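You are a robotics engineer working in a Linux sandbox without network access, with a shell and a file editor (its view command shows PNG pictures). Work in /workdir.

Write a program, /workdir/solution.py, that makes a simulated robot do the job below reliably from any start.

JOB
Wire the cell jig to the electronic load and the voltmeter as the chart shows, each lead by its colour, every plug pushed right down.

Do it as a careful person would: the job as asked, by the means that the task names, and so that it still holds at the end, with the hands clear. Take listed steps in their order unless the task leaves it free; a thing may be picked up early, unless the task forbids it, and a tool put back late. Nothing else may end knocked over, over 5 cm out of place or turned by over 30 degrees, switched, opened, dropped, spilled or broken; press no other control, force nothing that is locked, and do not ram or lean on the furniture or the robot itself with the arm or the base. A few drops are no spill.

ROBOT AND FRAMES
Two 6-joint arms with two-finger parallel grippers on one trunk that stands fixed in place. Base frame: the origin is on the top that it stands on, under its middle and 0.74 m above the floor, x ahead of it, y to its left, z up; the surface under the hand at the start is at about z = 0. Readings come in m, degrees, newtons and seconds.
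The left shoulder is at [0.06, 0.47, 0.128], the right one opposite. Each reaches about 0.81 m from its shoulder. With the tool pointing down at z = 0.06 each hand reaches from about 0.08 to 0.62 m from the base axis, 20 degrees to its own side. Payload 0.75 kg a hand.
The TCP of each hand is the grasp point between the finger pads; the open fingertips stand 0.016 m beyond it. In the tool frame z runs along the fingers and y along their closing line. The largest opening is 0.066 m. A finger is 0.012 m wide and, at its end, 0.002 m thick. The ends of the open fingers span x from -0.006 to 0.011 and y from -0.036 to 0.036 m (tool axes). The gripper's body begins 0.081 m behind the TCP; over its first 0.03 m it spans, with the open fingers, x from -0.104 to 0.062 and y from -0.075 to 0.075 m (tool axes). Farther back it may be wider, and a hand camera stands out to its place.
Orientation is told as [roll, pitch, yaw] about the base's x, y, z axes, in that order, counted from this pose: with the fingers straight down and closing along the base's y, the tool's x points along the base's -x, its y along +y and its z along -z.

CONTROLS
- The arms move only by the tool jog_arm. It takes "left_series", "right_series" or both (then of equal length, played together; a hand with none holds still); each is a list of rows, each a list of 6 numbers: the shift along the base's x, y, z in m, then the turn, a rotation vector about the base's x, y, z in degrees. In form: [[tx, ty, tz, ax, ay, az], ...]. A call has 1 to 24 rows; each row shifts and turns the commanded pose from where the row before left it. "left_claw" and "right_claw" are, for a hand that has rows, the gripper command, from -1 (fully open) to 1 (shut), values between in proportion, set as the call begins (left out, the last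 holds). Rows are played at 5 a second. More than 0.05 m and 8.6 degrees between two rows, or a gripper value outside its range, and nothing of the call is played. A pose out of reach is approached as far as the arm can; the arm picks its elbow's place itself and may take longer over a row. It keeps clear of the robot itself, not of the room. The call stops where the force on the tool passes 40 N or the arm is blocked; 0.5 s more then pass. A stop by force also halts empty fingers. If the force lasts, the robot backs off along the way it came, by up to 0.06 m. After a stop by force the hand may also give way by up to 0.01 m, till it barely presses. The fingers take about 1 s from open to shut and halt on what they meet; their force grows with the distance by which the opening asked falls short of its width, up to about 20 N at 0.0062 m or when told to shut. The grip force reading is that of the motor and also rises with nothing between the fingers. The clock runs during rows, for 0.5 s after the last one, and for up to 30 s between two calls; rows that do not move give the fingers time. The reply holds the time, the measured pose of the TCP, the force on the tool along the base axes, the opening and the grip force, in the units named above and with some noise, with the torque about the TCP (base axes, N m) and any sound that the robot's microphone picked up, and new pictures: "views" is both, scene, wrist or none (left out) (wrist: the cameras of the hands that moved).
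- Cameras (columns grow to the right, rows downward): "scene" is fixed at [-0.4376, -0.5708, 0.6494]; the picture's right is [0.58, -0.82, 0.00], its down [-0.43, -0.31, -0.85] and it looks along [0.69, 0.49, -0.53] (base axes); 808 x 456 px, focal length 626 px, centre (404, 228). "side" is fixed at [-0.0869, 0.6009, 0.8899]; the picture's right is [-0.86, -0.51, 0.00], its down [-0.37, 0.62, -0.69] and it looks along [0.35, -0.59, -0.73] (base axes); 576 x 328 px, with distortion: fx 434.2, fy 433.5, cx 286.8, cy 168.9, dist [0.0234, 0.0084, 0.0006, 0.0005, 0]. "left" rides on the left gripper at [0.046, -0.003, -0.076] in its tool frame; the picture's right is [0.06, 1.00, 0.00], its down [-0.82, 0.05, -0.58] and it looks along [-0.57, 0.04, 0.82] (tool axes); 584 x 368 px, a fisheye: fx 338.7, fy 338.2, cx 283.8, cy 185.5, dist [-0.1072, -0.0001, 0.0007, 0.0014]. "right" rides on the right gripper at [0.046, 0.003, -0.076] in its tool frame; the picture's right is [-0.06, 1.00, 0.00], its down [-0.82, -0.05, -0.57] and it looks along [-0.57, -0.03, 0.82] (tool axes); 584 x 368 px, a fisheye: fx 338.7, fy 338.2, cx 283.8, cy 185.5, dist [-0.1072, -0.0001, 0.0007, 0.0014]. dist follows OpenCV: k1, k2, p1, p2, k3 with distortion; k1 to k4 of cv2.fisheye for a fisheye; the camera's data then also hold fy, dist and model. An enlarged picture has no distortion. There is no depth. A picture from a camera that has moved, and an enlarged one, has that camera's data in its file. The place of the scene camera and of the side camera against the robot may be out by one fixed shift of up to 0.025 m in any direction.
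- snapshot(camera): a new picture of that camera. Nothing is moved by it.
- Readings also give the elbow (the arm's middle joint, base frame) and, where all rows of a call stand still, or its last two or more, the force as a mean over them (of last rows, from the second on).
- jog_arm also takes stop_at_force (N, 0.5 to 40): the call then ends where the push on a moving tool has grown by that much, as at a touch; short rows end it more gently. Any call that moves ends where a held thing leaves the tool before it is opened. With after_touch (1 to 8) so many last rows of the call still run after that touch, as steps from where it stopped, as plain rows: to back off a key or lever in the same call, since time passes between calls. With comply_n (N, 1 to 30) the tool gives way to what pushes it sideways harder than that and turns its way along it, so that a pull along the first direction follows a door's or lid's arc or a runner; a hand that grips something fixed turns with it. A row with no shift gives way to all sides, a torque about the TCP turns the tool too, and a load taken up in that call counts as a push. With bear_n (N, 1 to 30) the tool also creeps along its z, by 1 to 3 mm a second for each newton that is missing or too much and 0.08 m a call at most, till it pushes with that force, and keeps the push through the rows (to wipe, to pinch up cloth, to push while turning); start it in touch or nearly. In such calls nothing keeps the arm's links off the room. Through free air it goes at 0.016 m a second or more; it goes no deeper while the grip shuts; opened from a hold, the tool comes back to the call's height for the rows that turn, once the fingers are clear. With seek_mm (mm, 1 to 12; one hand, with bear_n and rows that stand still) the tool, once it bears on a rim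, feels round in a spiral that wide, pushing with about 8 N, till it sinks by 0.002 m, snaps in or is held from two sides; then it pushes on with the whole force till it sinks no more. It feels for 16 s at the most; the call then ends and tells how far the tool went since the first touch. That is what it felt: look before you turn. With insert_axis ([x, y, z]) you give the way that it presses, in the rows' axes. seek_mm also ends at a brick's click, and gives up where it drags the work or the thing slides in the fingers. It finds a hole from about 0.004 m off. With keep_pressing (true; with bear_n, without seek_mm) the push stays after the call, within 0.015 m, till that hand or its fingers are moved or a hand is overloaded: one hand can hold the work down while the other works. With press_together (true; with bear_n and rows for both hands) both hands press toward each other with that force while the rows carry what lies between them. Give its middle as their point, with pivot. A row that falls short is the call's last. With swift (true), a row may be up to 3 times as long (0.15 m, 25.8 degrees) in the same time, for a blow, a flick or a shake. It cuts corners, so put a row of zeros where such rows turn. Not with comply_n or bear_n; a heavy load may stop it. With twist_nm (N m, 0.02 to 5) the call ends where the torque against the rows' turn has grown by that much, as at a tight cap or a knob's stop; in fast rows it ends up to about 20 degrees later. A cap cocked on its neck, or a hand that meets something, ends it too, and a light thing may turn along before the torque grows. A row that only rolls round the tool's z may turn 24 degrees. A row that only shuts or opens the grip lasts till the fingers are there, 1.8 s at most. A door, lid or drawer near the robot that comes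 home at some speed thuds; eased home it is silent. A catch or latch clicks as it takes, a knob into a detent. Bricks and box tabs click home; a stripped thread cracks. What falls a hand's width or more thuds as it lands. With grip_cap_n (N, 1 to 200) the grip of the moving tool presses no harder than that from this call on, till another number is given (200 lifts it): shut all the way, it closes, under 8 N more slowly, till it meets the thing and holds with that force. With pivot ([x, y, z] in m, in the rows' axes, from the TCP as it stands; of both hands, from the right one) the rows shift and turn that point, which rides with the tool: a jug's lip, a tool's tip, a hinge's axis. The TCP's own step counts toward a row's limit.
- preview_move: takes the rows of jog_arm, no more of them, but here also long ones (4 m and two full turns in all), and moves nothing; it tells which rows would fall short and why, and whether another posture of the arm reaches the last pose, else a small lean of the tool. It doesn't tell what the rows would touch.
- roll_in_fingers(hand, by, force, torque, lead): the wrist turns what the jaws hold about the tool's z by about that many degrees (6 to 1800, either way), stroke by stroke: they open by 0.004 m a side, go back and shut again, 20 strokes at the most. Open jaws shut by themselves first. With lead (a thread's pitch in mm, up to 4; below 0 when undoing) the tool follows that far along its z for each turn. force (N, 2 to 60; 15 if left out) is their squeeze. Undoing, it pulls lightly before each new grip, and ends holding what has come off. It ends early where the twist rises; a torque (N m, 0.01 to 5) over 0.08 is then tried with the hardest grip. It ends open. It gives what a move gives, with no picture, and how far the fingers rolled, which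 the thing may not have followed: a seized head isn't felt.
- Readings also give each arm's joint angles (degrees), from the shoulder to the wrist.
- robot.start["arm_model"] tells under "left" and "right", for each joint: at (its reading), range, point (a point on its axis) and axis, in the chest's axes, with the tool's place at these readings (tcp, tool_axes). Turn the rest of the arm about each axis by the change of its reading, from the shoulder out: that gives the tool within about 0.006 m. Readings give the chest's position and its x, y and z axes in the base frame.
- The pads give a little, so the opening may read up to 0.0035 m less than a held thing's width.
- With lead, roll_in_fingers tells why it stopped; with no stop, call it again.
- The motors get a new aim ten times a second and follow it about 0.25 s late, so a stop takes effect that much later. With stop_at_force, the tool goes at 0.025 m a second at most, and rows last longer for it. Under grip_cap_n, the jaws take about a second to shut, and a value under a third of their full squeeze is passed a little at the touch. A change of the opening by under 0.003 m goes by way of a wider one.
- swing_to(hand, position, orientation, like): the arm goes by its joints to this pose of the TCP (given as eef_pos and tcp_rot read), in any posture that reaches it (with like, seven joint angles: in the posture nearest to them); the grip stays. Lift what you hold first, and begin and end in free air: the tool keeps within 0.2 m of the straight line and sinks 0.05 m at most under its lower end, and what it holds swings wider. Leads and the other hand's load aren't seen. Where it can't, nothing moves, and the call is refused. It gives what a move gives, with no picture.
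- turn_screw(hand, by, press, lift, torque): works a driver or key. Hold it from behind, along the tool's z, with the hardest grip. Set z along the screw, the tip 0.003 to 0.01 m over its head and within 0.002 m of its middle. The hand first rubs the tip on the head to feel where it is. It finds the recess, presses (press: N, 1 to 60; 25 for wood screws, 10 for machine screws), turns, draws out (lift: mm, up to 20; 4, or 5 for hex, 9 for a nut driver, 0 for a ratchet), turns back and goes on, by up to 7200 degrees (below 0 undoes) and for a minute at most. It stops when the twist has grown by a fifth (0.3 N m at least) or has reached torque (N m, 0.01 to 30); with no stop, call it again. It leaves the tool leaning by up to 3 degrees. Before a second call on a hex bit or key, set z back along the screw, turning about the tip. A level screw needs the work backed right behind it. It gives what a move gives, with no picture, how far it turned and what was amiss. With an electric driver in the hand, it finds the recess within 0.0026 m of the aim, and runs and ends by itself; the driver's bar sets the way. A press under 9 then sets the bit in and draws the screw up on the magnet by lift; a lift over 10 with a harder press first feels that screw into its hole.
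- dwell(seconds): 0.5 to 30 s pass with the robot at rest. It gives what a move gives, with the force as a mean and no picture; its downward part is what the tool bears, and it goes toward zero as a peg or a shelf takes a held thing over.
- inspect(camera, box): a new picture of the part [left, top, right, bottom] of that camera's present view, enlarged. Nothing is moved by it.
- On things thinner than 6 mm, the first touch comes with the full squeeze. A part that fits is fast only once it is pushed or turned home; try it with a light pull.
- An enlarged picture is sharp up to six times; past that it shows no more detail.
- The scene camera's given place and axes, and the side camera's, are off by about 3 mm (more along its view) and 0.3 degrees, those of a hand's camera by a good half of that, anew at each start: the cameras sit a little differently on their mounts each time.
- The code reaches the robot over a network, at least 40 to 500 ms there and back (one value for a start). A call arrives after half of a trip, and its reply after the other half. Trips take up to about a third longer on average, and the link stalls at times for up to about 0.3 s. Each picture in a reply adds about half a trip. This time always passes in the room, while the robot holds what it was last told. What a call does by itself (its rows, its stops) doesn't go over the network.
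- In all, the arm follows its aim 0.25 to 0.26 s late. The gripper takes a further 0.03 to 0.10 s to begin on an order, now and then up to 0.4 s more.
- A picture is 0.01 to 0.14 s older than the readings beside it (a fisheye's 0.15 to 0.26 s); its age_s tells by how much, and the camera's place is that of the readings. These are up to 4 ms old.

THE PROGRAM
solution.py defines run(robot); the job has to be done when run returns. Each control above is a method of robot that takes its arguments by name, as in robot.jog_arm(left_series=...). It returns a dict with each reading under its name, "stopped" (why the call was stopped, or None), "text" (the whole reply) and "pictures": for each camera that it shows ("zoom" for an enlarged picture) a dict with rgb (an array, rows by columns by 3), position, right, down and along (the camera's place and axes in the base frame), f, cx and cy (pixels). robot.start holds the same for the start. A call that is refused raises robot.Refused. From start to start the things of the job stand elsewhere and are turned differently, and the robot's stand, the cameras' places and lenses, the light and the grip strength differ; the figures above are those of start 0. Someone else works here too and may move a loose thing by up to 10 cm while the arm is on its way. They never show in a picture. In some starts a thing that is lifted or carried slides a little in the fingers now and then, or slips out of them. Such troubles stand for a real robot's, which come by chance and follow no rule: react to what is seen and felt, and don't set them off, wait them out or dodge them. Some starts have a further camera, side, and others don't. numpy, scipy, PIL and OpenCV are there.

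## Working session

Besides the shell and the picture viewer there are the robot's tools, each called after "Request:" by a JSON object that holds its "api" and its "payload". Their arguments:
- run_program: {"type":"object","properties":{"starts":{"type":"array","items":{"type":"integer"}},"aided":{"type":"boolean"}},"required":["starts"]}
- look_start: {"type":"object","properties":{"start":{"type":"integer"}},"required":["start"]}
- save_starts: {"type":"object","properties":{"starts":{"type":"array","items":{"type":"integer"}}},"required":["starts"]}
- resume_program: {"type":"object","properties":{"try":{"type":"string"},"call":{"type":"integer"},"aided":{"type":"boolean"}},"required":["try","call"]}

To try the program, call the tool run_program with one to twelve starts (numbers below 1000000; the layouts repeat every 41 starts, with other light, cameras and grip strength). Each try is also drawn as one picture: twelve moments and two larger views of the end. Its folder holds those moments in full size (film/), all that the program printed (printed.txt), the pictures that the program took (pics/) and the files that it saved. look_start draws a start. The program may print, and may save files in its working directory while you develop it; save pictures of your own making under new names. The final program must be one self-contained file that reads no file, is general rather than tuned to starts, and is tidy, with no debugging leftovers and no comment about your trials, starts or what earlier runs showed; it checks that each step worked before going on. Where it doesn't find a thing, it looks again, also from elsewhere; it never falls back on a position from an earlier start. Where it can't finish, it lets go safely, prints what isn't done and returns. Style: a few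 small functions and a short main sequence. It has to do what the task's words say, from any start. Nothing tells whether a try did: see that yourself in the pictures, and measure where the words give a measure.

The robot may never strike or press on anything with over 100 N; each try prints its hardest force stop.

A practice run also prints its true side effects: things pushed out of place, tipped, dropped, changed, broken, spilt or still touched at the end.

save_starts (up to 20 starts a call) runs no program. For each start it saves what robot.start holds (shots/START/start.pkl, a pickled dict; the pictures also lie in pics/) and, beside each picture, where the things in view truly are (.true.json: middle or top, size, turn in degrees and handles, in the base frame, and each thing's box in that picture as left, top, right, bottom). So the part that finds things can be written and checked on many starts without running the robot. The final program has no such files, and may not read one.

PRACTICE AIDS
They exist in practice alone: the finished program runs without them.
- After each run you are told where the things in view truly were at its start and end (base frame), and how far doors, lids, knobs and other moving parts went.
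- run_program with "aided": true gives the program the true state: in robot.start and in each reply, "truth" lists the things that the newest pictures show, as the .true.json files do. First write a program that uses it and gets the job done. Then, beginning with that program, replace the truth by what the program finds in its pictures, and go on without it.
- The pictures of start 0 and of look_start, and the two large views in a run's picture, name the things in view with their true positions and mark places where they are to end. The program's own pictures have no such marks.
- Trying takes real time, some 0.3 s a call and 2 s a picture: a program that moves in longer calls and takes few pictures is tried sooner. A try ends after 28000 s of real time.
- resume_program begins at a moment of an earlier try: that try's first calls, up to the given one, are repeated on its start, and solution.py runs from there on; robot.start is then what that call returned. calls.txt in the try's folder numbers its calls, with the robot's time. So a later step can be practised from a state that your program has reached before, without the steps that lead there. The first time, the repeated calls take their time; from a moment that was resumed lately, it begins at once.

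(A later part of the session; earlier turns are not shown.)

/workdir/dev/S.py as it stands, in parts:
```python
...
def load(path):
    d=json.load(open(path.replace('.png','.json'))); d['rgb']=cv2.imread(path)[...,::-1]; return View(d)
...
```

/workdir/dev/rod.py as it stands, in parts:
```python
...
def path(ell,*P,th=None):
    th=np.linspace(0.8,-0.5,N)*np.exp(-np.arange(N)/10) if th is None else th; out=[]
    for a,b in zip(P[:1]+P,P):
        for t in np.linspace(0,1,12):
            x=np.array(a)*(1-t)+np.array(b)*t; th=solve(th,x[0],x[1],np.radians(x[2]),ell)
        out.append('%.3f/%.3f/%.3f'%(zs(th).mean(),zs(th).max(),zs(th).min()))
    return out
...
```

```bash
cd /workdir && sed -n 880,1316p solution.py
```

```text
            cost += (1.3 if later is other_plug else 0.7) * min(best_arm(bench, later, other_socket)[0], 10)
            cost += ((np.linalg.norm(other_plug.p - socket.place) - 0.3) / 0.1) ** 2
            if colour == "blue" and other_socket.box is bench.jig:
                cost += 3 * DETOUR  # the slack of this short span would come to lie on the jig, round the socket
        options.append((cost, arm, plug, socket))
    return min(options, key=lambda option: option[0])[1:]


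def best_spot(bench, arm, socket, grip):
    """A pose on the bench where the held plug can be laid down, and taken up well for its socket."""
    obstacles, here, colour = bench.obstacles(), arm.pose.p, socket.colour
    anchor = (bench.anchors(colour) + [plug.p for plug in bench.loose[colour]] + [here * [1, -1, 1]])[0]
    others = [plug.p for plugs in bench.loose.values() for plug in plugs]
    onward = {each: min(best_approach(bench, each, socket, Style().pose())[0], 20) for each in bench.arms}
    best = (np.inf, level([*here[:2], LYING], heading((arm.pose @ grip.inverse()).R[:, 1]) - 90))
    for x, y, turn in itertools.product(np.arange(0.1, 0.34, 0.03), np.arange(-0.33, 0.34, 0.03), range(-60, 61, 20)):
        spot = level([x, y, LYING], heading([x, y] - anchor[:2]) + turn)
        cost = ((turn / 40) ** 2 + 4 * np.linalg.norm(spot.p - here)
                + ((np.linalg.norm(spot.p - anchor) - 0.29) / 0.06) ** 4
                + sum(3 for other in others if np.linalg.norm(spot.p - other) < 0.06))
        if cost < best[0]:
            cost += strain(obstacles, arm, spot @ grip)
            cost += min(strain(obstacles, each, spot @ Style().pose()) + onward[each] for each in bench.arms)
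            best = min(best, (cost, spot), key=lambda option: option[0])
    return best[1]


# ---------------------------------------------------------------- handling

GRIP_OPENING = 0.028
TOUCH = 8.5  # N: an upward force that is more than the joints' friction
HARDEST_PUSH = 33  # N
CAMERA = np.array([0.046, 0, -0.076])  # in the tool frame
PIN_LENGTH = TIP - BODY[0] / 2


def holding(arm):
    return 0.0105 < arm.width < 0.0145


def sight_lying(view, colour, plug, span, least=0.45):
    """Measure a plug on the bench. Its roll is left out: the fingers will square it."""
    plug = track(view, PlugShape, colour, level(plug.p, heading(plug.R[:, 0])), span, least)
    return Pose(plug.p, about("z", heading(plug.R[:, 0])) @ about("y", -np.degrees(np.arcsin(plug.R[2, 0]))))


def sight_held(arm, view, colour, grip, settled=False):
    """Measure the plug in the fingers; gives the pose of the TCP in the plug's frame.

    Clutter behind the pin spoils the measure, so a settled grip is kept unless the plug has plainly slid.
    """
    if not holding(arm):
        raise Setback(f"the {colour} plug is not in the fingers")
    last = arm.pose @ grip.inverse()
    slack = (0.7, 1, 0.03, 0.1, 0.1, 1) if settled else (0.7, 2, 3, 0.1, 5, 2)
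    plug, agreement = fit(view, HeldShape, colour, last, slack)
    bar = agreement + (0.12 if settled else 0.03)
    lost = agreement < (0.22 if settled else 0.45)
    pitches, slides = (range(-40, 41, 8), (0, -0.008, 0.008)) if lost else ((0, -8, 8), [0])
    for pitch, slide in itertools.product(pitches, slides):
        slid, share = fit(view, HeldShape, colour, last @ Pose([slide, 0, 0], about("y", pitch)), (5, 2, 3, 0.1, 8, 2))
        if (score := share - abs(pitch) / 400 - 4 * abs(slide)) > bar:
            plug, agreement, bar = slid, share, score
    if agreement < 0.12:
        raise Setback(f"the {colour} plug sits badly in the fingers")
    return plug.inverse() @ arm.pose


def choose_grip(bench, arm, plug):
    """The way to grip a lying plug, or None where the cable is the better hold: for want of room, or after fumbles."""
    cost, style = best_grip(bench, arm, plug)
    return style if cost < 9 + sum(-2 if tried else 5 for _, tried in bench.fumbles) else None


def hover(bench, arm, colour, plug, style):
    """Bring the hand over a lying plug; gives the plug as seen from there, and the way to grip it, if any."""
    bring(bench, arm, above(arm, plug @ style.pose(0.04), 0.065), opening=FULL_OPENING)
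    view = arm.look(WIDE)
    seen = sight_lying(view, colour, plug, 0.06, least=0.54)
    place = np.r_[(seen.p - drift(bench, view, seen.p))[:2], np.clip(plug.p[2], seen.p[2] - 0.012, seen.p[2] + 0.012)]
    style = choose_grip(bench, arm, Pose(place, seen.R))
    if style and abs(arm.angles(seen @ style.pose()) - arm.joints).max() > 60:
        arm.move(above(arm, seen @ style.pose(0.04), 0.05))
        seen = sight_lying(arm.look(WIDE), colour, seen, 0.03)
    return seen, style


def lower(arm, goal):
    """Steer down to the goal. Tells whether the fingers have touched something, and takes the push off if so."""
    arm.steer(goal, step=min(0.009, 25 / arm.stiffness()))
    touched = arm.force[2] > TOUCH
    if touched:
        arm.move(arm.aim.shifted((arm.force[2] - 3) / arm.stiffness() * UP))
    return touched


def close_in(arm, colour, plug, style):
    """Lower the fingers round a lying plug, measuring it at each stage. Gives by how much they miss their place."""
    arm.steer(above(arm, plug @ style.pose(0.055)), opening=0.04)
    plug = sight_lying(arm.look(NEAR), colour, plug, 0.02)
    arm.grip(GRIP_OPENING)
    for stage, height in enumerate((0.018, 0, 0, 0, 0)):
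        touched = lower(arm, plug @ style.pose(height))
        plug = sight_lying(arm.look(NEAR), colour, plug, 0.02)
        miss = plug.to_local(arm.pose.to_base(FINGERTIP * UP)) - style.pose().to_base(FINGERTIP * UP)
        if np.all(np.abs(miss) < ([0.006, 0.008, 0.006] if touched or stage == 4 else [0.003, 0.005, 0.002])):
            return miss
        if touched:
            arm.steer(arm.pose.shifted(0.003 * UP))
            if miss[2] > height + 0.012:
                break
    raise Setback(f"the fingers did not get round the {colour} plug")


def take_plug(arm, colour, plug, style):
    """Grip a lying plug and lift it; gives the pose of the TCP in the plug's frame."""
    miss = close_in(arm, colour, plug, style)
    arm.grip(0)
    if not holding(arm):
        raise Setback(f"no clean grip on the {colour} plug")
    clear = arm.aim.shifted(plug.R @ (style.pose(0.04).p - style.pose().p))
    arm.move(clear, above(arm, clear, 0.05), step=0.02)
    return Style(style.pitch, 180 * (style.yaw > 90)).pose().shifted(miss * [1, 0, 1])


def take_cable(bench, arm, colour, end):
    """Lift the end of a lead by its cable; gives the pose of the TCP in the plug's frame."""
    place, style = best_hold(bench, arm, end, end.cable)
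    bring(bench, arm, above(arm, place @ style.pose(0.07)), opening=FULL_OPENING)
    view = arm.look(WIDE)
    starts = [place @ level([0.025, y, 0]) for y in np.linspace(-0.04, 0.04, 41)]
    cable = max((trace_cable(view, colour, start) for start in starts), key=len)
    if len(cable) < 4:
        raise Setback(f"lost sight of the {colour} cable")
    place, style = best_hold(bench, arm, end, cable[1:], [style])
    arm.steer(above(arm, place @ style.pose(0.055)), opening=0.034)
    for height in np.arange(0.03, -0.03, -min(0.006, 15 / arm.stiffness())):
        if lower(arm, place @ style.pose(height)):
            break
    arm.grip(0)
    if arm.width < 0.001:
        raise Setback(f"no grip on the {colour} cable")
    arm.move(above(arm, arm.aim, 0.08), step=0.02)
    return style.pose().shifted([-np.linalg.norm(place.p - end.p), 0, 0])


def pick_up(bench, arm, colour, end):
    """Lift the end of a lead, by the plug if that can be; gives the pose of the TCP in the plug's frame."""
    plug, style = end, choose_grip(bench, arm, end)
    try:
        if style:
            plug, style = hover(bench, arm, colour, end, style)
        grip = take_plug(arm, colour, plug, style) if style else take_cable(bench, arm, colour, end)
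    except Setback:
        bench.fumbles.append((arm, style))
        raise
    bench.fumbles.clear()
    bench.loose[colour] = [other for other in bench.loose[colour] if other is not end]
    return grip


def lay_down(bench, arm, socket, grip):
    """Lay the held plug on a free part of the bench."""
    spot = best_spot(bench, arm, socket, grip)
    rise(arm, 0.11)
    arm.move(above(arm, spot @ grip, 0.08), above(arm, spot @ grip, 0.025))
    lower(arm, (spot @ grip).shifted(0.003 * UP))
    bench.loose[socket.colour].append(spot)


class Insertion:
    """Steers a held plug into a socket by the hand camera."""

    def __init__(self, bench, arm, socket, grip, azimuth):
        self.bench, self.arm, self.socket, self.grip, self.azimuth = bench, arm, socket, grip, azimuth
        self.ring, self.snapped = level(socket.place), False
        self.trail = np.zeros(3)  # from the aim to the tool, when it goes down freely

    @property
    def workable(self):
        """Whether the plug is held, and so that the camera will look down on the ring."""
        return holding(self.arm) and TIP - self.grip.to_base(CAMERA)[0] > 0.025

    @property
    def tip(self):
        """The place of the pin's tip in the frame of the ring."""
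        return self.ring.to_local((self.arm.pose @ self.grip.inverse()).to_base([TIP, 0, 0]))

    @property
    def gap(self):
        """How high the plug's body stands over the box."""
        return self.tip[2] + PIN_LENGTH

    @property
    def entered(self):
        return self.snapped or holding(self.arm) and self.tip[2] < -0.0035 and np.hypot(*self.tip[:2]) < 0.008

    def goal(self, height, back=0.0):
        return upright(self.ring, self.azimuth, height, back) @ self.grip

    def glide(self, height, short=0.0):
        """The pose at that height in which the camera sees the tip so far short of the hole."""
        down, _, back = unit([TIP, 0, 0] - self.grip.to_base(CAMERA))
        return self.goal(height, short - height * back / max(down, 0.28))

    def survey(self, span, box=HELD, least=0.7):
        """Look at plug and ring."""
        view = self.arm.look(box)
        self.grip = sight_held(self.arm, view, self.socket.colour, self.grip)
        self.ring = track(view, RingShape, self.socket.colour, self.ring, span, least)
        if self.bench.is_partner(self.socket, self.ring.p):
            self.ring = level(self.socket.place)
            raise Setback(f"took another ring for that of {self.socket}")

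    def measure(self, span=0.0):
        """Look at plug and ring from close by, taking their attitudes as known."""
        view = self.arm.look(HELD)
        self.grip = sight_held(self.arm, view, self.socket.colour, self.grip, settled=True)
        self.ring = track(view, RingShape, self.socket.colour, self.ring, span, least=0.3, slack=(8, 8, 8, 0.3, 0.3, 1))

    def advance(self, pose):
        if not self.workable:
            raise Setback(f"the {self.socket.colour} plug has slipped in the fingers")
        self.arm.steer(pose)

    def find_ring(self):
        """Carry the plug to where the ring comes into view; where it does not, tip the camera farther down."""
        for nod, aside, least in ((0, 0, 0.7), (20, 0.03, 0.7), (35, -0.03, 0.5)):
            if self.workable:
                tipped = upright(self.ring, self.azimuth, 0.08, 0.06) @ Pose([0, aside, 0], about("y", -nod))
                bring(self.bench, self.arm, tipped @ self.grip if nod else self.glide(0.045, short=-0.025))
                with suppress(Setback):
                    return self.survey(0.1 if nod else 0.08, WIDE, least)
        raise Setback(f"could not line the plug up with {self.socket}")

    def line_up(self):
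        """Bring the tip to just over the hole. A cable may lie before it and hide the ring, so the pin hops there."""
        for height, short in ((0.032, -0.016), (0.012, 0.016)):
            self.advance(self.glide(height, short))
            with suppress(Setback):
                self.survey(0.03)
        self.advance(self.goal(0.035, back=0.025))
        self.advance(self.goal(0.03))
        for height in (0.008, 0.004, 0.003, 0.003):
            self.advance(self.goal(height))
            self.trail = self.arm.pose.p - self.arm.aim.p
            self.measure(0.015)
            if np.hypot(*self.tip[:2]) < 0.002 and self.tip[2] < 0.006:
                return

    def enter(self):
        """Lower the pin. Where it lands beside the hole, slide it there under a light push, or feel for it."""
        self.arm.steer(self.goal(-0.004), step=0.004)
        for _ in range(8):
            self.measure()
            if self.entered:
                return
            if self.tip[2] > 0.007 and self.arm.force[2] > 2 * TOUCH:
                raise Setback(f"something stands in the way to {self.socket}")
            sink = 0.005 if self.tip[2] < -0.0012 else np.clip(TOUCH - self.arm.force[2], -6, 6) / STIFFNESS
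            self.arm.steer(self.goal(min(self.tip[2], 0.001) - sink), step=0.002)
        self.arm.seek(-self.ring.R[:, 2], force=10)
        self.snapped = "snap" in self.arm.heard
        self.measure()

    def ease(self):
        """Take the force off the plug, with the aim never so high that it would lift the box."""
        trail = np.r_[self.trail[:2], max(self.trail[2], -0.003)]
        self.arm.move(Pose(self.arm.pose.p - trail, self.arm.aim.R), step=0.008)

    def push(self):
        """Push until the plug has snapped in and will go no farther."""
        arm, start, down = self.arm, self.arm.pose, -self.ring.R[:, 2]
        enough = HARDEST_PUSH if self.snapped else 20
        for _ in range(16):
            spare, way = HARDEST_PUSH - np.linalg.norm(arm.force), arm.pose.p - start.p
            if spare < 2 or self.snapped and arm.force[2] > enough or np.linalg.norm(np.cross(way, down)) > 0.004:
                break
            arm.steer(start.shifted((way @ down + min(0.004, spare / STIFFNESS)) * down), step=0.0025)
            self.snapped |= "snap" in arm.heard
        self.ease()

    def is_home(self):
        """Seen from so low, the ring may not show; its last place and the snap then have to do."""
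        try:
            self.measure()
        except Setback:
            return self.snapped and self.gap < 0.0009
        return self.gap < 0.0005

    def regrip(self):
        """Let the standing plug right itself, and take it again by the upper half of its body."""
        plug = upright(self.ring, self.azimuth, self.tip[2])
        self.arm.grip(GRIP_OPENING)
        hold = self.grip.shifted([-0.003, 0, -0.002] - self.grip.to_base(FINGERTIP * UP))
        for _ in range(3):
            self.arm.steer(plug @ hold, step=0.004)
        self.arm.grip(0)
        self.grip = plug.inverse() @ self.arm.pose

    def pull_out(self):
        """Draw the plug out, unless it holds so fast that the box comes along."""
        arm, start, up = self.arm, self.arm.pose, self.ring.R[:, 2]
        for _ in range(12):
            way = (arm.pose.p - start.p) @ up
            if way > (0.008 if self.snapped else PIN_LENGTH + 0.005) or np.linalg.norm(arm.force) > 28:
                break
            with suppress(Setback):
                arm.steer(start.shifted((way + 0.008) * up), step=0.004)
            self.snapped &= "pop" not in arm.heard
        self.ease()
        self.grip = sight_held(arm, arm.look(HELD), self.socket.colour, self.grip)

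    def set_in(self):
        """Get the pin into the hole."""
        for _ in range(4):
            self.find_ring()
            with suppress(Setback):
                self.line_up()
                self.enter()
            if self.entered:
                return
            self.arm.move(self.arm.aim.shifted(0.025 * UP))
        raise Setback(f"the pin did not get into {self.socket}")

    def seat(self):
        """Push the plug right down, with a fresh grip if need be.

        One that stops well short, or short twice, may have a cable caught under it, so it comes out again if it will.
        """
        for telling_gap in (0.0013, 0, np.inf, np.inf):
            with suppress(Setback):
                self.push()
                if self.is_home():
                    return
            self.regrip()
            if self.gap > telling_gap and self.socket.jams < 3:
                self.socket.jams += 1
                self.pull_out()
                if not self.entered:
                    break
        raise Setback(f"the plug did not go home in {self.socket}")

    def leave(self):
        self.arm.grip(GRIP_OPENING)
        self.arm.steer(self.goal(0.005, 0.025))
        self.arm.move(self.goal(0.06, 0.07), step=0.025)


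def plan_insertion(bench, arm, socket, grip):
    """An insertion with the plug as it is held, or None where a new grip would serve much better."""
    grip = sight_held(arm, arm.look(HELD), socket.colour, grip)
    cost, azimuth = best_approach(bench, arm, socket, grip)
    easiest = min(best_approach(bench, each, socket, Style().pose())[0] for each in bench.arms)
    insertion = Insertion(bench, arm, socket, grip, azimuth)
    return insertion if insertion.workable and cost < easiest + DETOUR else None


def plug_in(bench, colour):
    """Take one end of a lead to its socket, or at least to where it can be gripped for that."""
    check_boxes(bench)
    arm, end, socket = next_job(bench, colour)
    socket.box.doubtful = True
    grip = insertion = None
    try:
        grip = pick_up(bench, arm, colour, end)
        if holding(arm) and (insertion := plan_insertion(bench, arm, socket, grip)):
            bench.misses[arm, socket, round(insertion.azimuth / 30)] += 1
            insertion.set_in()
            insertion.seat()
            socket.home = True
            socket.box.doubtful = np.linalg.norm((insertion.ring.p - socket.place)[:2]) > 0.04
            bench.misses.clear()
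    finally:
        if insertion and insertion.entered:
            socket.plugged = True
            insertion.leave()
        else:
            with suppress(Setback):
                if grip and arm.width > 0.001:
                    lay_down(bench, arm, socket, grip)
            arm.grip(GRIP_OPENING)
        rise(arm)


def count_crossings(bench, colours):
    """How often each lead is seen to pass under something, in a view from either side."""
    crossings, x = Counter(), 0.55 * bench.jig.pose.p[0]
    with suppress(Setback):
        for view in itertools.islice(overviews(bench, [(x, 0.12), (x, -0.16)]), 2):
            crossings.update(colour for colour in colours for end in loose_ends(bench, view, colour)
                             if is_crossed(view, colour, end.cable))
    return crossings


def working_order(bench):
    """The leads in turn: a long reach across the jig before a plug stands in its way, but none from under another."""
    waiting = ["black", "blue"] + (["yellow", "red"] if bench.jig.pose.p[1] < 0 else ["red", "yellow"])
    crossings = Counter(waiting)
    while waiting:
        if crossings[waiting[0]] and len(waiting) > 1:
            crossings = count_crossings(bench, waiting)
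        colour = min(waiting, key=lambda each: crossings[each])
        waiting.remove(colour)
        yield colour


def attempt(step, *arguments):
    """Run a step and tell whether it worked."""
    try:
        step(*arguments)
        return True
    except Setback as setback:
        print(f"Setback: {setback}.")
        return False


def connect(bench, colour):
    """Plug in what is still loose of one lead."""
    bench.fumbles.clear()
    for _ in range(8):
        if bench.free(colour):
            attempt(plug_in, bench, colour)


def run(robot):
    bench = Bench(robot)
    for arm in sorted(bench.arms, key=lambda arm: -abs(arm.pose.p[1])):
        attempt(park, arm)
    if any(attempt(find_boxes, bench, bench.boxes) for _ in range(3)):
        for colour in itertools.chain(working_order(bench), 2 * COLOURS):
            connect(bench, colour)
    for arm in bench.arms:
        attempt(park, arm)
    for socket in bench.sockets:
        if not socket.home:
            print(f"Not done: {socket} has no plug pushed right down.")
```

```bash
cd /workdir && ls runs/047_start10252/film; awk '{printf "%s@%s%s ", $1,$2,substr($4,1,1)}' runs/047_start10252/calls.txt | fold -w 4000 | head -3; python - <<'E'
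import json,glob,os
for f in sorted(glob.glob('runs/047_start10252/pics/*_zoom.json')):
    d=json.load(open(f)); print(os.path.basename(f)[:3],[round(1000*x) for x in d['position']],end='; ')
E
```

```text
00_0s.png
01_35s.png
02_62s.png
03_99s.png
04_128s.png
05_183s.png
06_232s.png
07_321s.png
08_396s.png
09_547s.png
10_641s.png
11_743s.png
1@2.3j 2@4.0j 3@6.0j 4@6.2i 5@8.6j 6@10.5j 7@10.8i 8@12.8j 9@13.1i 10@15.9j 11@18.2j 12@18.4i 13@21.0j 14@21.2i 15@22.7j 16@23.8j 17@24.1i 18@26.5j 19@26.7i 20@29.0j 21@29.3i 22@32.1j 23@34.7j 24@34.9i 25@36.9j 26@37.2i 27@40.9j 28@42.9j 29@43.1i 30@47.8j 31@49.8j 32@50.1i 33@53.6j 34@55.2j 35@55.5i 36@61.9j 37@62.1i 38@64.2j 39@64.4i 40@65.7j 41@68.1j 42@68.3i 43@70.0j 44@71.2j 45@71.4i 46@72.8j 47@75.0j 48@75.2i 49@80.0j 50@80.2i 51@81.9j 52@82.2i 53@83.8j 54@84.2i 55@86.0j 56@87.3j 57@88.7j 58@89.0i 59@90.4j 60@90.6i 61@92.7j 62@92.9i 63@94.5j 64@95.9j 65@97.3j 66@98.7j 67@100.0j 68@101.6j 69@103.0j 70@103.3i 71@104.7j 72@106.3j 73@107.8j 74@109.1j 75@112.5j 76@114.9j 77@115.1i 78@117.8j 79@118.0i 80@121.4j 81@123.4j 82@123.7i 83@127.9j 84@128.1i 85@132.8j 86@136.4j 87@136.7i 88@138.7j 89@139.0i 90@140.4j 91@142.3j 92@142.6i 93@144.3j 94@144.5i 95@146.1j 96@148.1j 97@148.3i 98@153.0j 99@153.2i 100@155.1j 101@155.4i 102@157.2j 103@157.5i 104@160.4j 105@161.8j 106@163.2j 107@163.4i 108@164.8j 109@165.1i 110@166.9j 111@167.2i 112@169.4j 113@169.7i 114@172.5j 115@172.8i 116@174.4j 117@175.8j 118@177.1j 119@178.5j 120@179.8j 121@181.2j 122@182.7j 123@183.0i 124@184.5j 125@186.1j 126@187.6j 127@188.8j 128@191.4j 129@191.7i 130@194.6j 131@195.9j 132@196.2i 133@198.7j 134@201.1j 135@201.3i 136@203.6j 137@203.8i 138@208.3j 139@208.5i 140@210.5j 141@210.8i 142@212.1j 143@214.2j 144@214.4i 145@215.9j 146@216.2i 147@217.7j 148@219.9j 149@220.1i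 150@225.6j 151@225.9i 152@228.4j 153@228.6i 154@231.3j 155@231.6i 156@233.4j 157@234.7j 158@236.1j 159@236.3i 160@237.7j 161@238.0i 162@239.8j 163@240.1i 164@241.7j 165@242.0i 166@243.6j 167@243.8i 168@246.1j 169@246.3i 170@247.9j 171@249.3j 172@250.4j 173@252.0j 174@253.4j 175@254.8j 176@256.1j 177@257.5j 178@258.9j 179@260.4j 180@261.9j 181@263.2j 182@265.4j 183@265.6i 184@267.1j 185@268.6j 186@270.2j 187@271.4j 188@274.8j 189@276.2j 190@276.4i 191@281.1j 192@281.4i 193@283.3j 194@283.6i 195@284.9j 196@288.5j 197@288.8i 198@291.2j 199@292.2j 200@293.9j 201@296.9j 202@297.2i 203@299.3j 204@299.5i 205@301.7j 206@301.9i 207@304.5j 208@306.5j 209@306.8i 210@309.3j 211@311.3j 212@311.6i 213@314.8j 214@315.0i 215@318.3j 216@320.6j 217@320.9i 218@324.2j 219@327.6j 220@327.8i 221@329.8j 222@330.0i 223@331.5j 224@334.9j 225@335.1i 226@337.6j 227@338.6j 228@340.4j 229@343.8j 230@344.0i 231@346.0j 232@346.2i 233@348.3j 234@348.6i 235@352.7j 236@353.0i 237@354.9j 238@355.1i 239@356.5j 240@359.8j 241@360.1i 242@362.6j 243@363.8j 244@364.0i 245@365.6j 246@367.5j 247@367.8i 248@372.7j 249@372.9i 250@374.6j 251@374.9i 252@376.5j 253@376.7i 254@378.6j 255@380.0j 256@381.3j 257@381.5i 258@383.0j 259@383.2i 260@385.0j 261@385.3i 262@387.6j 263@387.8i 264@390.2j 265@390.6i 266@392.2j 267@393.6j 268@395.0j 269@396.3j 270@397.9j 271@399.3j 272@400.6j 273@400.9i 274@402.2j 275@403.8j 276@405.4j 277@406.6j 278@410.0j 279@412.2j 280@412.4i 281@415.2j 282@416.6j 283@416.9i 284@419.3j 285@422.9j 286@423.1i 287@425.3j 288@425.5i 289@426.9j 290@428.9j 291@429.2i 292@430.9j 293@431.2i 294@432.5j 295@434.7j 296@434.9i 297@439.6j 298@439.9i 299@441.7j 300@441.9i 301@443.6j 302@443.9i 303@445.7j 304@447.2j 305@448.6j 306@448.9i 307@450.3j 308@450.5i 309@452.4j 310@452.6i 311@454.7j 312@454.9i 313@457.1j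 314@457.4i 315@459.1j 316@460.4j 317@461.8j 318@463.1j 319@464.6j 320@465.9j 321@467.3j 322@468.7j 323@470.2j 324@471.8j 325@473.1j 326@475.1j 327@475.4i 328@476.8j 329@478.4j 330@479.9j 331@481.3j 332@484.5j 333@485.9j 334@486.1i 335@489.1j 336@489.4i 337@491.5j 338@491.7i 339@493.1j 340@496.9j 341@497.2i 342@500.1j 343@501.3j 344@501.6i 345@503.2j 346@505.3j 347@505.6i 348@509.9j 349@510.1i 350@511.8j 351@512.0i 352@513.7j 353@514.0i 354@515.8j 355@517.1j 356@518.5j 357@518.8i 358@520.2j 359@520.4i 360@521.8j 361@522.0i 362@523.9j 363@524.1i 364@525.7j 365@526.0i 366@528.0j 367@528.2i 368@530.2j 369@530.4i 370@532.9j 371@533.1i 372@534.8j 373@536.1j 374@537.5j 375@538.9j 376@540.2j 377@541.8j 378@542.0i 379@544.3j 380@545.8j
 381@547.4j 382@548.5j 383@551.9j 384@552.2i 385@554.0j 386@556.4j 387@556.6i 388@558.5j 389@558.7i 390@561.3j 391@564.9j 392@565.2i 393@567.1j 394@567.4i 395@568.7j 396@572.9j 397@573.1i 398@576.1j 399@577.3j 400@577.6i 401@579.5j 402@581.5j 403@581.7i 404@586.7j 405@586.9i 406@588.6j 407@588.8i 408@590.9j 409@591.1i 410@592.9j 411@594.3j 412@595.6j 413@595.9i 414@597.2j 415@597.5i 416@599.0j 417@599.2i 418@600.6j 419@600.8i 420@602.2j 421@602.4i 422@604.2j 423@604.5i 424@606.4j 425@606.7i 426@609.0j 427@609.3i 428@611.0j 429@612.3j 430@613.7j 431@615.0j 432@616.4j 433@617.8j 434@619.1j 435@620.7j 436@622.5j 437@622.7i 438@624.5j 439@626.0j 440@627.6j 441@628.7j 442@632.0j 443@634.4j 444@634.6i 445@636.7j 446@637.0i 447@639.2j 448@641.2j 449@641.5i 450@643.4j 451@643.6i 452@646.5j 453@646.8i 454@648.8j 455@649.1i 456@650.4j 457@652.5j 458@652.8i 459@654.5j 460@654.8i 461@656.5j 462@656.7i 463@658.5j 464@658.8i 465@660.4j 466@660.8i 467@662.4j 468@664.3j 469@664.6i 470@667.0j 471@668.6j 472@670.2j 473@672.1j 474@675.4j 475@677.8j 476@678.1i 477@680.1j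 478@680.4i 479@682.5j 480@682.8i 481@685.4j 482@685.6i 483@687.6j 484@687.8i 485@689.2j 486@690.9j 487@691.2i 488@692.7j 489@693.0i 490@694.3j 491@696.5j 492@696.7i 493@701.1j 494@701.4i 495@703.2j 496@703.4i 497@705.2j 498@705.5i 499@707.3j 500@708.6j 501@710.0j 502@710.3i 503@711.6j 504@711.9i 505@713.7j 506@713.9i 507@716.0j 508@716.3i 509@718.9j 510@719.1i 511@721.5j 512@721.7i 513@724.5j 514@724.7i 515@726.3j 516@727.6j 517@729.0j 518@730.5j 519@731.9j 520@733.4j 521@733.7i 522@735.0j 523@736.6j 524@738.2j 525@739.3j 526@742.8j 005 [178, 158, 427]; 008 [175, -157, 425]; 011 [151, -76, 414]; 015 [154, 77, 416]; 017 [173, 295, 427]; 021 [169, -298, 424]; 023 [256, -311, 275]; 026 [264, -122, 259]; 030 [242, 94, 275]; 032 [192, 117, 421]; 036 [195, -158, 421]; 040 [176, 158, 425]; 044 [252, -318, 423]; 047 [268, -334, 214]; 049 [262, -334, 156]; 053 [265, -330, 118]; 056 [267, -328, 105]; 060 [266, -329, 190]; 062 [171, -160, 122]; 065 [191, -157, 103]; 067 [210, -161, 83]; 072 [255, -168, 82]; 074 [253, -170, 78]; 077 [252, -170, 70]; 086 [253, -170, 57]; 095 [239, 97, 406]; 097 [179, 150, 420]; 101 [175, -158, 425]; 104 [153, -76, 416]; 108 [247, 81, 206]; 110 [256, 75, 158]; 113 [262, 73, 123]; 116 [265, 75, 105]; 119 [264, 73, 177]; 122 [178, 70, 131]; 124 [206, 86, 120]; 126 [214, 85, 99]; 131 [257, 84, 98]; 133 [254, 82, 93]; 135 [254, 82, 89]; 137 [254, 82, 89]; 140 [254, 83, 82]; 149 [256, 81, 76]; 155 [200, 77, 406]; 159 [240, -328, 423]; 162 [220, 76, 402]; 164 [178, 151, 420]; 167 [221, 47, 209]; 169 [236, 37, 162]; 172 [238, 39, 124]; 174 [241, 39, 106]; 178 [244, 45, 186]; 180 [205, -80, 109]; 182 [225, -74, 107]; 184 [228, -75, 88]; 189 [267, -93, 85]; 191 [267, -93, 79]; 193 [267, -94, 77]; 195 [266, -95, 77]; 197 [266, -94, 75]; 200 [266, -94, 72]; 215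 [268, -95, 66]; 223 [239, -328, 425]; 225 [240, -397, 216]; 227 [239, -387, 158]; 231 [232, -395, 120]; 236 [242, -313, 418]; 238 [258, -313, 271]; 240 [235, -327, 421]; 244 [177, 161, 425]; 247 [180, -153, 420]; 249 [155, -72, 411]; 253 [154, 80, 414]; 256 [242, -394, 213]; 258 [232, -399, 156]; 261 [231, -392, 122]; 267 [240, -312, 422]; 269 [257, -311, 275]; 271 [231, -326, 421]; 273 [226, -392, 213]; 275 [256, -393, 156]; 279 [253, -393, 122]; 282 [247, -396, 106]; 285 [249, -398, 190]; 287 [178, -259, 129]; 289 [200, -259, 114]; 292 [210, -263, 95]; 296 [253, -269, 94]; 298 [253, -270, 88]; 300 [253, -271, 82]; 302 [253, -270, 84]; 304 [251, -270, 79]; 313 [253, -270, 68]; 320 [155, 126, 422]; 323 [113, -302, 427]; 327 [146, 125, 209]; 329 [153, 112, 162]; 332 [156, 114, 126]; 334 [161, 115, 107]; 337 [160, 114, 185]; 339 [197, -46, 125]; 342 [216, -39, 103]; 344 [226, -40, 87]; 348 [263, -57, 84]; 350 [262, -58, 79]; 352 [263, -58, 75]; 354 [262, -58, 74]; 356 [262, -57, 72]; 370 [264, -57, 62]; 377 [111, -302, 426]; 379 [113, -290, 215]; 382 [97, -294, 154]; 385 [108, -290, 118]; 388 [108, -289, 102]; 391 [105, -291, 186]; 393 [184, -294, 135]; 395 [200, -298, 123]; 397 [209, -301, 103]; 402 [248, -309, 102]; 404 [245, -313, 95]; 406 [244, -311, 93]; 408 [246, -310, 90]; 410 [246, -310, 90]; 412 [245, -310, 90]; 414 [244, -311, 90]; 416 [244, -311, 85]; 423 [246, -309, 76]; 430 [214, -323, 424]; 433 [178, 78, 410]; 435 [182, 154, 421]; 438 [213, -380, 215]; 440 [203, -383, 157]; 443 [202, -381, 122]; 447 [204, -381, 104]; 450 [203, -384, 189]; 452 [181, -10, 119]; 454 [198, -12, 106]; 456 [216, -18, 87]; 460 [257, -29, 85]; 462 [257, -31, 77]; 464 [257, -31, 75]; 466 [257, -30, 75]; 468 [257, -30, 75]; 470 [257, -29, 76]; 472 [257, -29, 76]; 475 [256, -30, 72]; 485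 [258, -28, 63]; 492 [176, 79, 412]; 494 [180, 154, 421]; 498 [178, -153, 425]; 500 [153, -70, 417]; 502 [201, 48, 212]; 504 [202, 23, 156]; 507 [200, 27, 118]; 509 [192, 34, 102]; 511 [192, 33, 102]; 513 [193, 34, 102]; 515 [192, 33, 102]; 518 [191, 26, 174]; 526 [221, 95, 412]; 528 [244, 94, 273]; 530 [126, 90, 422]; 532 [120, 92, 213]; 534 [133, 84, 165]; 537 [138, 84, 130]; 539 [139, 82, 113]; 542 [141, 82, 189]; 544 [157, 123, 126]; 546 [188, 138, 111]; 548 [207, 136, 94]; 552 [252, 135, 90]; 555 [252, 135, 86]; 557 [252, 134, 82]; 559 [251, 133, 83]; 561 [251, 133, 82]; 563 [251, 133, 82]; 565 [250, 134, 76]; 572 [251, 133, 68]; 
```

```bash
cd /workdir && cp solution.py dev/final_047.py && cp -r src dev/src_047 && python - <<'E'
from PIL import Image, ImageDraw
ids=[225,227,231,256,258,261,273,275,279,282]
S=300
im=Image.new('RGB',(S*5,S*2))
for i,n in enumerate(ids):
    x=Image.open(f'runs/047_start10252/pics/{n:03d}_zoom.png').convert('RGB'); x.thumbnail((S,S))
    ImageDraw.Draw(x).text((4,4),str(n),fill=(255,0,255)); im.paste(x,((i%5)*S,(i//5)*S))
im.save('dev/out/sheet.png')
E
cat > solution.py <<'E'
def run(robot):
    print(robot.start["text"][:1500])
    robot.snapshot(camera="scene")
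    robot.snapshot(camera="right")
E
```

```text
(no output)
```

View /workdir/dev/out/sheet.png

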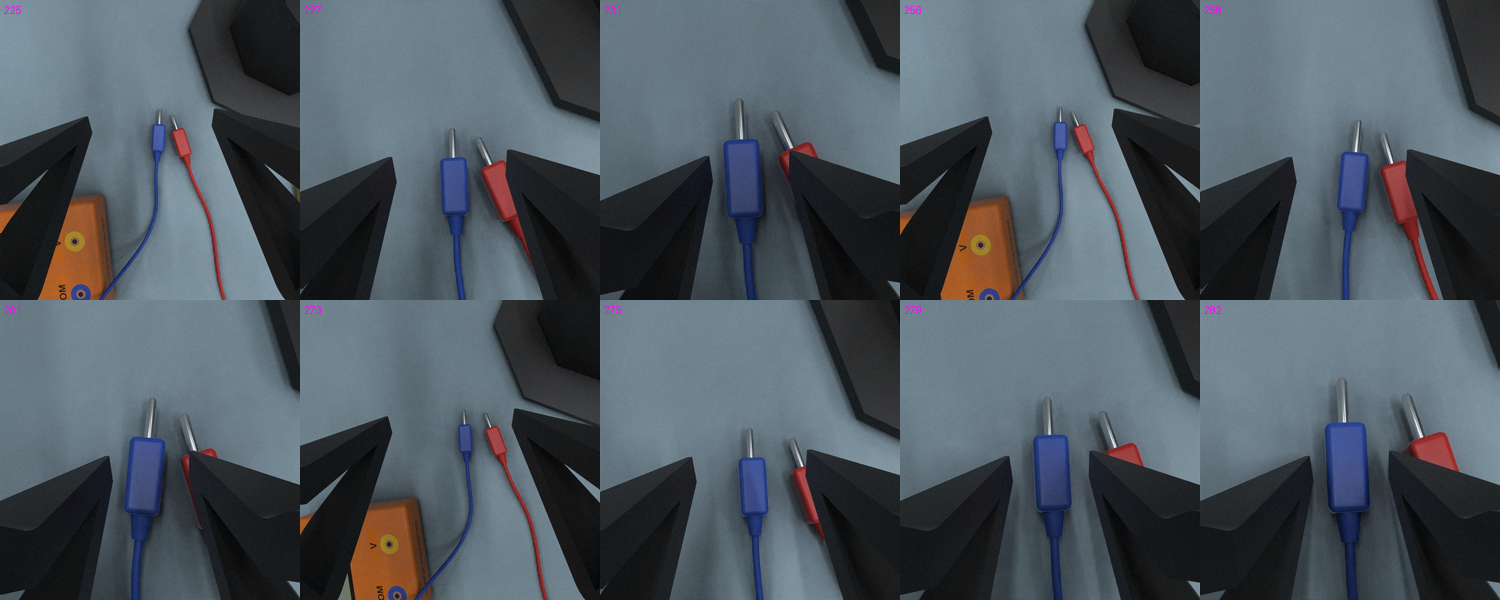

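Request:
{"api": "resume_program", "payload": {"try": "047_start10252", "call": 198}}

```text
start 10252: the program ran to its end; ended at 292 s after 2 calls; force stops 1, the hardest at 42 N; side effects: red test plug is still touched; picture: runs/048_start10252/film.png
truly, at the start (base frame, m): red test lead middle [0.212, -0.176, 0.003]; red banana plug middle [0.215, 0.047, 0.007], turned -98.0 degrees; red banana plug middle [0.209, -0.4, 0.007], turned -99.0 degrees; black test lead middle [0.285, -0.12, 0.003]; black banana plug middle [0.285, 0.103, 0.007], turned -104.0 degrees; black banana plug middle [0.285, -0.343, 0.007], turned -105.0 degrees; yellow test lead middle [0.132, -0.089, 0.003]; yellow banana plug middle [0.167, 0.132, 0.007], turned -106.0 degrees; yellow banana plug middle [0.098, -0.31, 0.007], turned -107.0 degrees; blue test lead middle [0.243, -0.168, 0.003]; blue banana plug middle [0.246, 0.055, 0.007], turned -98.0 degrees; blue banana plug middle [0.24, -0.392, 0.007], turned -99.0 degrees; red clock module middle [0.395, 0.413, 0.016], turned 90.0 degrees; blue relay middle [0.333, 0.413, 0.024], turned -90.0 degrees; cell sensing card middle [0.395, 0.333, 0.026], turned 90.0 degrees; yellow blade fuse middle [0.275, 0.413, 0.018], turned -90.0 degrees
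truly, at the end (base frame, m): red test lead middle [0.212, -0.177, 0.003]; red banana plug middle [0.215, 0.047, 0.007], turned -85.0 degrees; red banana plug middle [0.21, -0.4, 0.007], turned 176.0 degrees; black test lead middle [0.377, -0.061, 0.148]; black banana plug middle [0.35, 0.069, 0.058], turned 176.0 degrees; black banana plug middle [0.35, -0.191, 0.046], turned -12.0 degrees; yellow test lead middle [0.132, -0.089, 0.003]; yellow banana plug middle [0.167, 0.132, 0.007], turned -106.0 degrees; yellow banana plug middle [0.098, -0.31, 0.007], turned -107.0 degrees; blue test lead middle [0.326, -0.257, 0.068]; blue banana plug middle [0.35, -0.147, 0.046], turned 152.0 degrees; blue banana plug middle [0.23, -0.412, 0.007], turned -73.0 degrees; bench voltmeter middle [0.384, -0.325, 0.02], turned -102.0 degrees; cell test jig middle [0.392, -0.125, 0.029], turned -90.0 degrees; green terminal plug middle [0.275, 0.333, 0.019], turned -90.0 degrees; silver knob middle [0.21, 0.373, 0.014], turned 90.0 degrees
t: 291.2
left_eef_pos: [0.2021, 0.3319, 0.3417]
left_tcp_rot: [0.5, 11.4, 0.3]
left_force: [-0.2, 1.0, -2.0]
left_moment: [0.08, -0.02, 0.03]
left_width: 0.0279
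left_grip_force: 0.1
left_joint angles: [37.5, -20.8, 0.0, 89.7, 7.7, 120.2, 41.1]
left_elbow: [0.02, 0.5009, 0.4299]
right_eef_pos: [0.2348, -0.4006, 0.0283]
right_tcp_rot: [0.5, 35.6, 71.0]
right_force: [-0.3, 1.2, 5.1]
right_moment: [0.22, -0.06, 0.09]
right_width: 0.0279
right_grip_force: 0.3
right_joint angles: [39.8, 5.3, 0.0, 134.9, -18.0, 72.4, -20.6]
right_elbow: [0.127, -0.414, 0.421]
right joints allow a turn about the tool's z of: [190.0, -150.0]
chest position: [-0.0, -0.0001, 0.128]
chest axes: [[1.0, 0.0, 0.0001], [0.0, 1.0, -0.0001], [-0.0001, 0.0001, 1.0]]
stops so far: 1, the hardest at 42 N
stopped in row 7 (right hand): the force on the tool passed its limit at 42 N (the readings are from after the stop); the commanded pose is now the measured one
```

```bash
cd /workdir && cp dev/final_047.py solution.py && grep -n "def lower" -A42 src/f_work.py; cat dev/ed.py; cat build.py | head -40; grep -h "touched" runs/04[0-6]_start*/log.txt | sed 's/  */ /g' | cut -c1-170 | head -40
```

```text
67:def lower(arm, goal):
68-    """Steer down to the goal. Tells whether the fingers have touched something, and takes the push off if so."""
69-    arm.steer(goal, step=min(0.009, 25 / arm.stiffness()))
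70-    touched = arm.force[2] > TOUCH
71-    if touched:
72-        note("  touched", arm.force)  #dev
73-        arm.move(arm.aim.shifted((arm.force[2] - 3) / arm.stiffness() * UP))
74-    return touched
75-
76-
77-def close_in(arm, colour, plug, style):
78-    """Lower the fingers round a lying plug, measuring it at each stage. Gives by how much they miss their place."""
79-    arm.steer(above(arm, plug @ style.pose(0.055)), opening=0.04)
80-    plug = sight_lying(arm.look(NEAR), colour, plug, 0.02)
81-    arm.grip(GRIP_OPENING)
82-    for stage, height in enumerate((0.018, 0, 0, 0, 0)):
83-        touched = lower(arm, plug @ style.pose(height))
84-        plug = sight_lying(arm.look(NEAR), colour, plug, 0.02)
85-        miss = plug.to_local(arm.pose.to_base(FINGERTIP * UP)) - style.pose().to_base(FINGERTIP * UP)
86-        if np.all(np.abs(miss) < ([0.006, 0.008, 0.006] if touched or stage == 4 else [0.003, 0.005, 0.002])):
87-            return miss
88-        if touched:
89-            arm.steer(arm.pose.shifted(0.003 * UP))
90-            if miss[2] > height + 0.012:
91-                break
92-    raise Setback(f"the fingers did not get round the {colour} plug")
93-
94-
95-def take_plug(arm, colour, plug, style):
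96-    """Grip a lying plug and lift it; gives the pose of the TCP in the plug's frame."""
97-    miss = close_in(arm, colour, plug, style)
98-    arm.grip(0)
99-    note("  closed w %.1f miss" % (arm.width * 1000), mm(miss))  #dev
100-    if not holding(arm):
101-        raise Setback(f"no clean grip on the {colour} plug")
102-    clear = arm.aim.shifted(plug.R @ (style.pose(0.04).p - style.pose().p))
103-    arm.move(clear, above(arm, clear, 0.05), step=0.02)
104-    return Style(style.pitch, 180 * (style.yaw > 90)).pose().shifted(miss * [1, 0, 1])
105-
106-
107-def take_cable(bench, arm, colour, end):
108-    """Lift the end of a lead by its cable; gives the pose of the TCP in the plug's frame."""
109-    place, style = best_hold(bench, arm, end, end.cable)
def edit(name,*pairs):
    import glob
    p=glob.glob(f'/workdir/src/{name}_*.py')[0]; s=open(p).read()
    for pr in pairs:
        if len(pr)==2:
            assert s.count(pr[0])==1,(s.count(pr[0]),pr[0]); s=s.replace(*pr)
        else:
            assert s.count(pr[0])==1,(s.count(pr[0]),pr[0]); a=s.index(pr[0]); b=s.index(pr[1],a+1) if pr[1] else len(s); s=s[:a]+pr[2]+s[b:]
    open(p,'w').write(s)
import glob,sys
final=len(sys.argv)>1 and sys.argv[1]=='final'
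s=''.join(open(f).read() for f in sorted(glob.glob('/workdir/src/[a-y]_*.py')))
if final: s=''.join(l for l in s.splitlines(True) if not l.rstrip().endswith('#dev'))
else:
    for x in sys.argv[1:]: s+='\n\n'+open(x).read()
    s+='\n\n'+open('/workdir/src/z_dev.py').read()
open('/workdir/solution.py','w').write(s); compile(s,'solution.py','exec'); print(s.count('\n'),'lines')
 33 59.3 touched [ -8.2 -11.4 11.7]
 385 594.8 touched [ 1.3 -7.4 10. ]
 43 68.7 touched [-0.8 3.2 16.7]
 249 363.9 touched [-3.5 -8.9 10.6]
 356 515.7 touched [-0.9 2.1 15. ]
 418 603.8 touched [ 2.7 7.5 14.2]
 100 141.3 touched [-10.5 0.9 23.8]
 48 73.0 touched [-6.1 -2.8 22.3]
 367 640.9 touched [ 0.6 -6.2 11.9]
 48 71.0 touched [-3.9 11.3 10.1]
 95 126.3 touched [-1.3 -3.4 8.8]
 151 195.2 touched [ 0.3 -4.2 9.6]
 304 377.6 touched [-0.9 -3.1 9.8]
 43 64.8 touched [-2.5 -0.2 11.2]
 93 128.3 touched [-7.4 15. 8.6]
 214 289.0 touched [1.4 1.2 9.2]
 347 526.3 touched [-0.6 -2.6 13.1]
 411 621.1 touched [ 0.2 -1.8 9.1]
 30 50.1 touched [-0.1 -3.5 10.7]
 28 41.3 touched [ 1.1 -4.5 9.4]
 52 76.5 touched [-0.4 -1.9 9.8]
 38 56.0 touched [ 0.2 -0.5 11.4]
 86 114.2 touched [-9.5 8.6 11.5]
 86 116.1 touched [-14.9 14.5 22.9]
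 90 121.0 touched [-5. -2. 25.6]
 94 124.3 touched [-8.5 6. 27.7]
 98 128.1 touched [-11.4 9.6 33.2]
 117 153.8 touched [ 5.1 6.7 13.1]
 190 248.5 touched [ 0.9 -7.8 15.2]
 295 370.4 touched [-3.1 2. 17.3]
 474 577.2 touched [-1.6 1.5 13.4]
 85 125.3 touched [-10.7 -9.7 14.2]
 33 53.5 touched [-8.8 -9.7 9.3]
 88 123.3 touched [-8.9 8.8 11.2]
 247 327.5 touched [ 0.9 -3.5 9.5]
 352 463.5 touched [-4.8 -1.9 12.3]
 150 258.4 touched [ 0.2 -3.7 14. ]
 48 78.5 touched [-5. 13.2 12.1]
 33 52.9 touched [ -8.6 -10.5 9.8]
```

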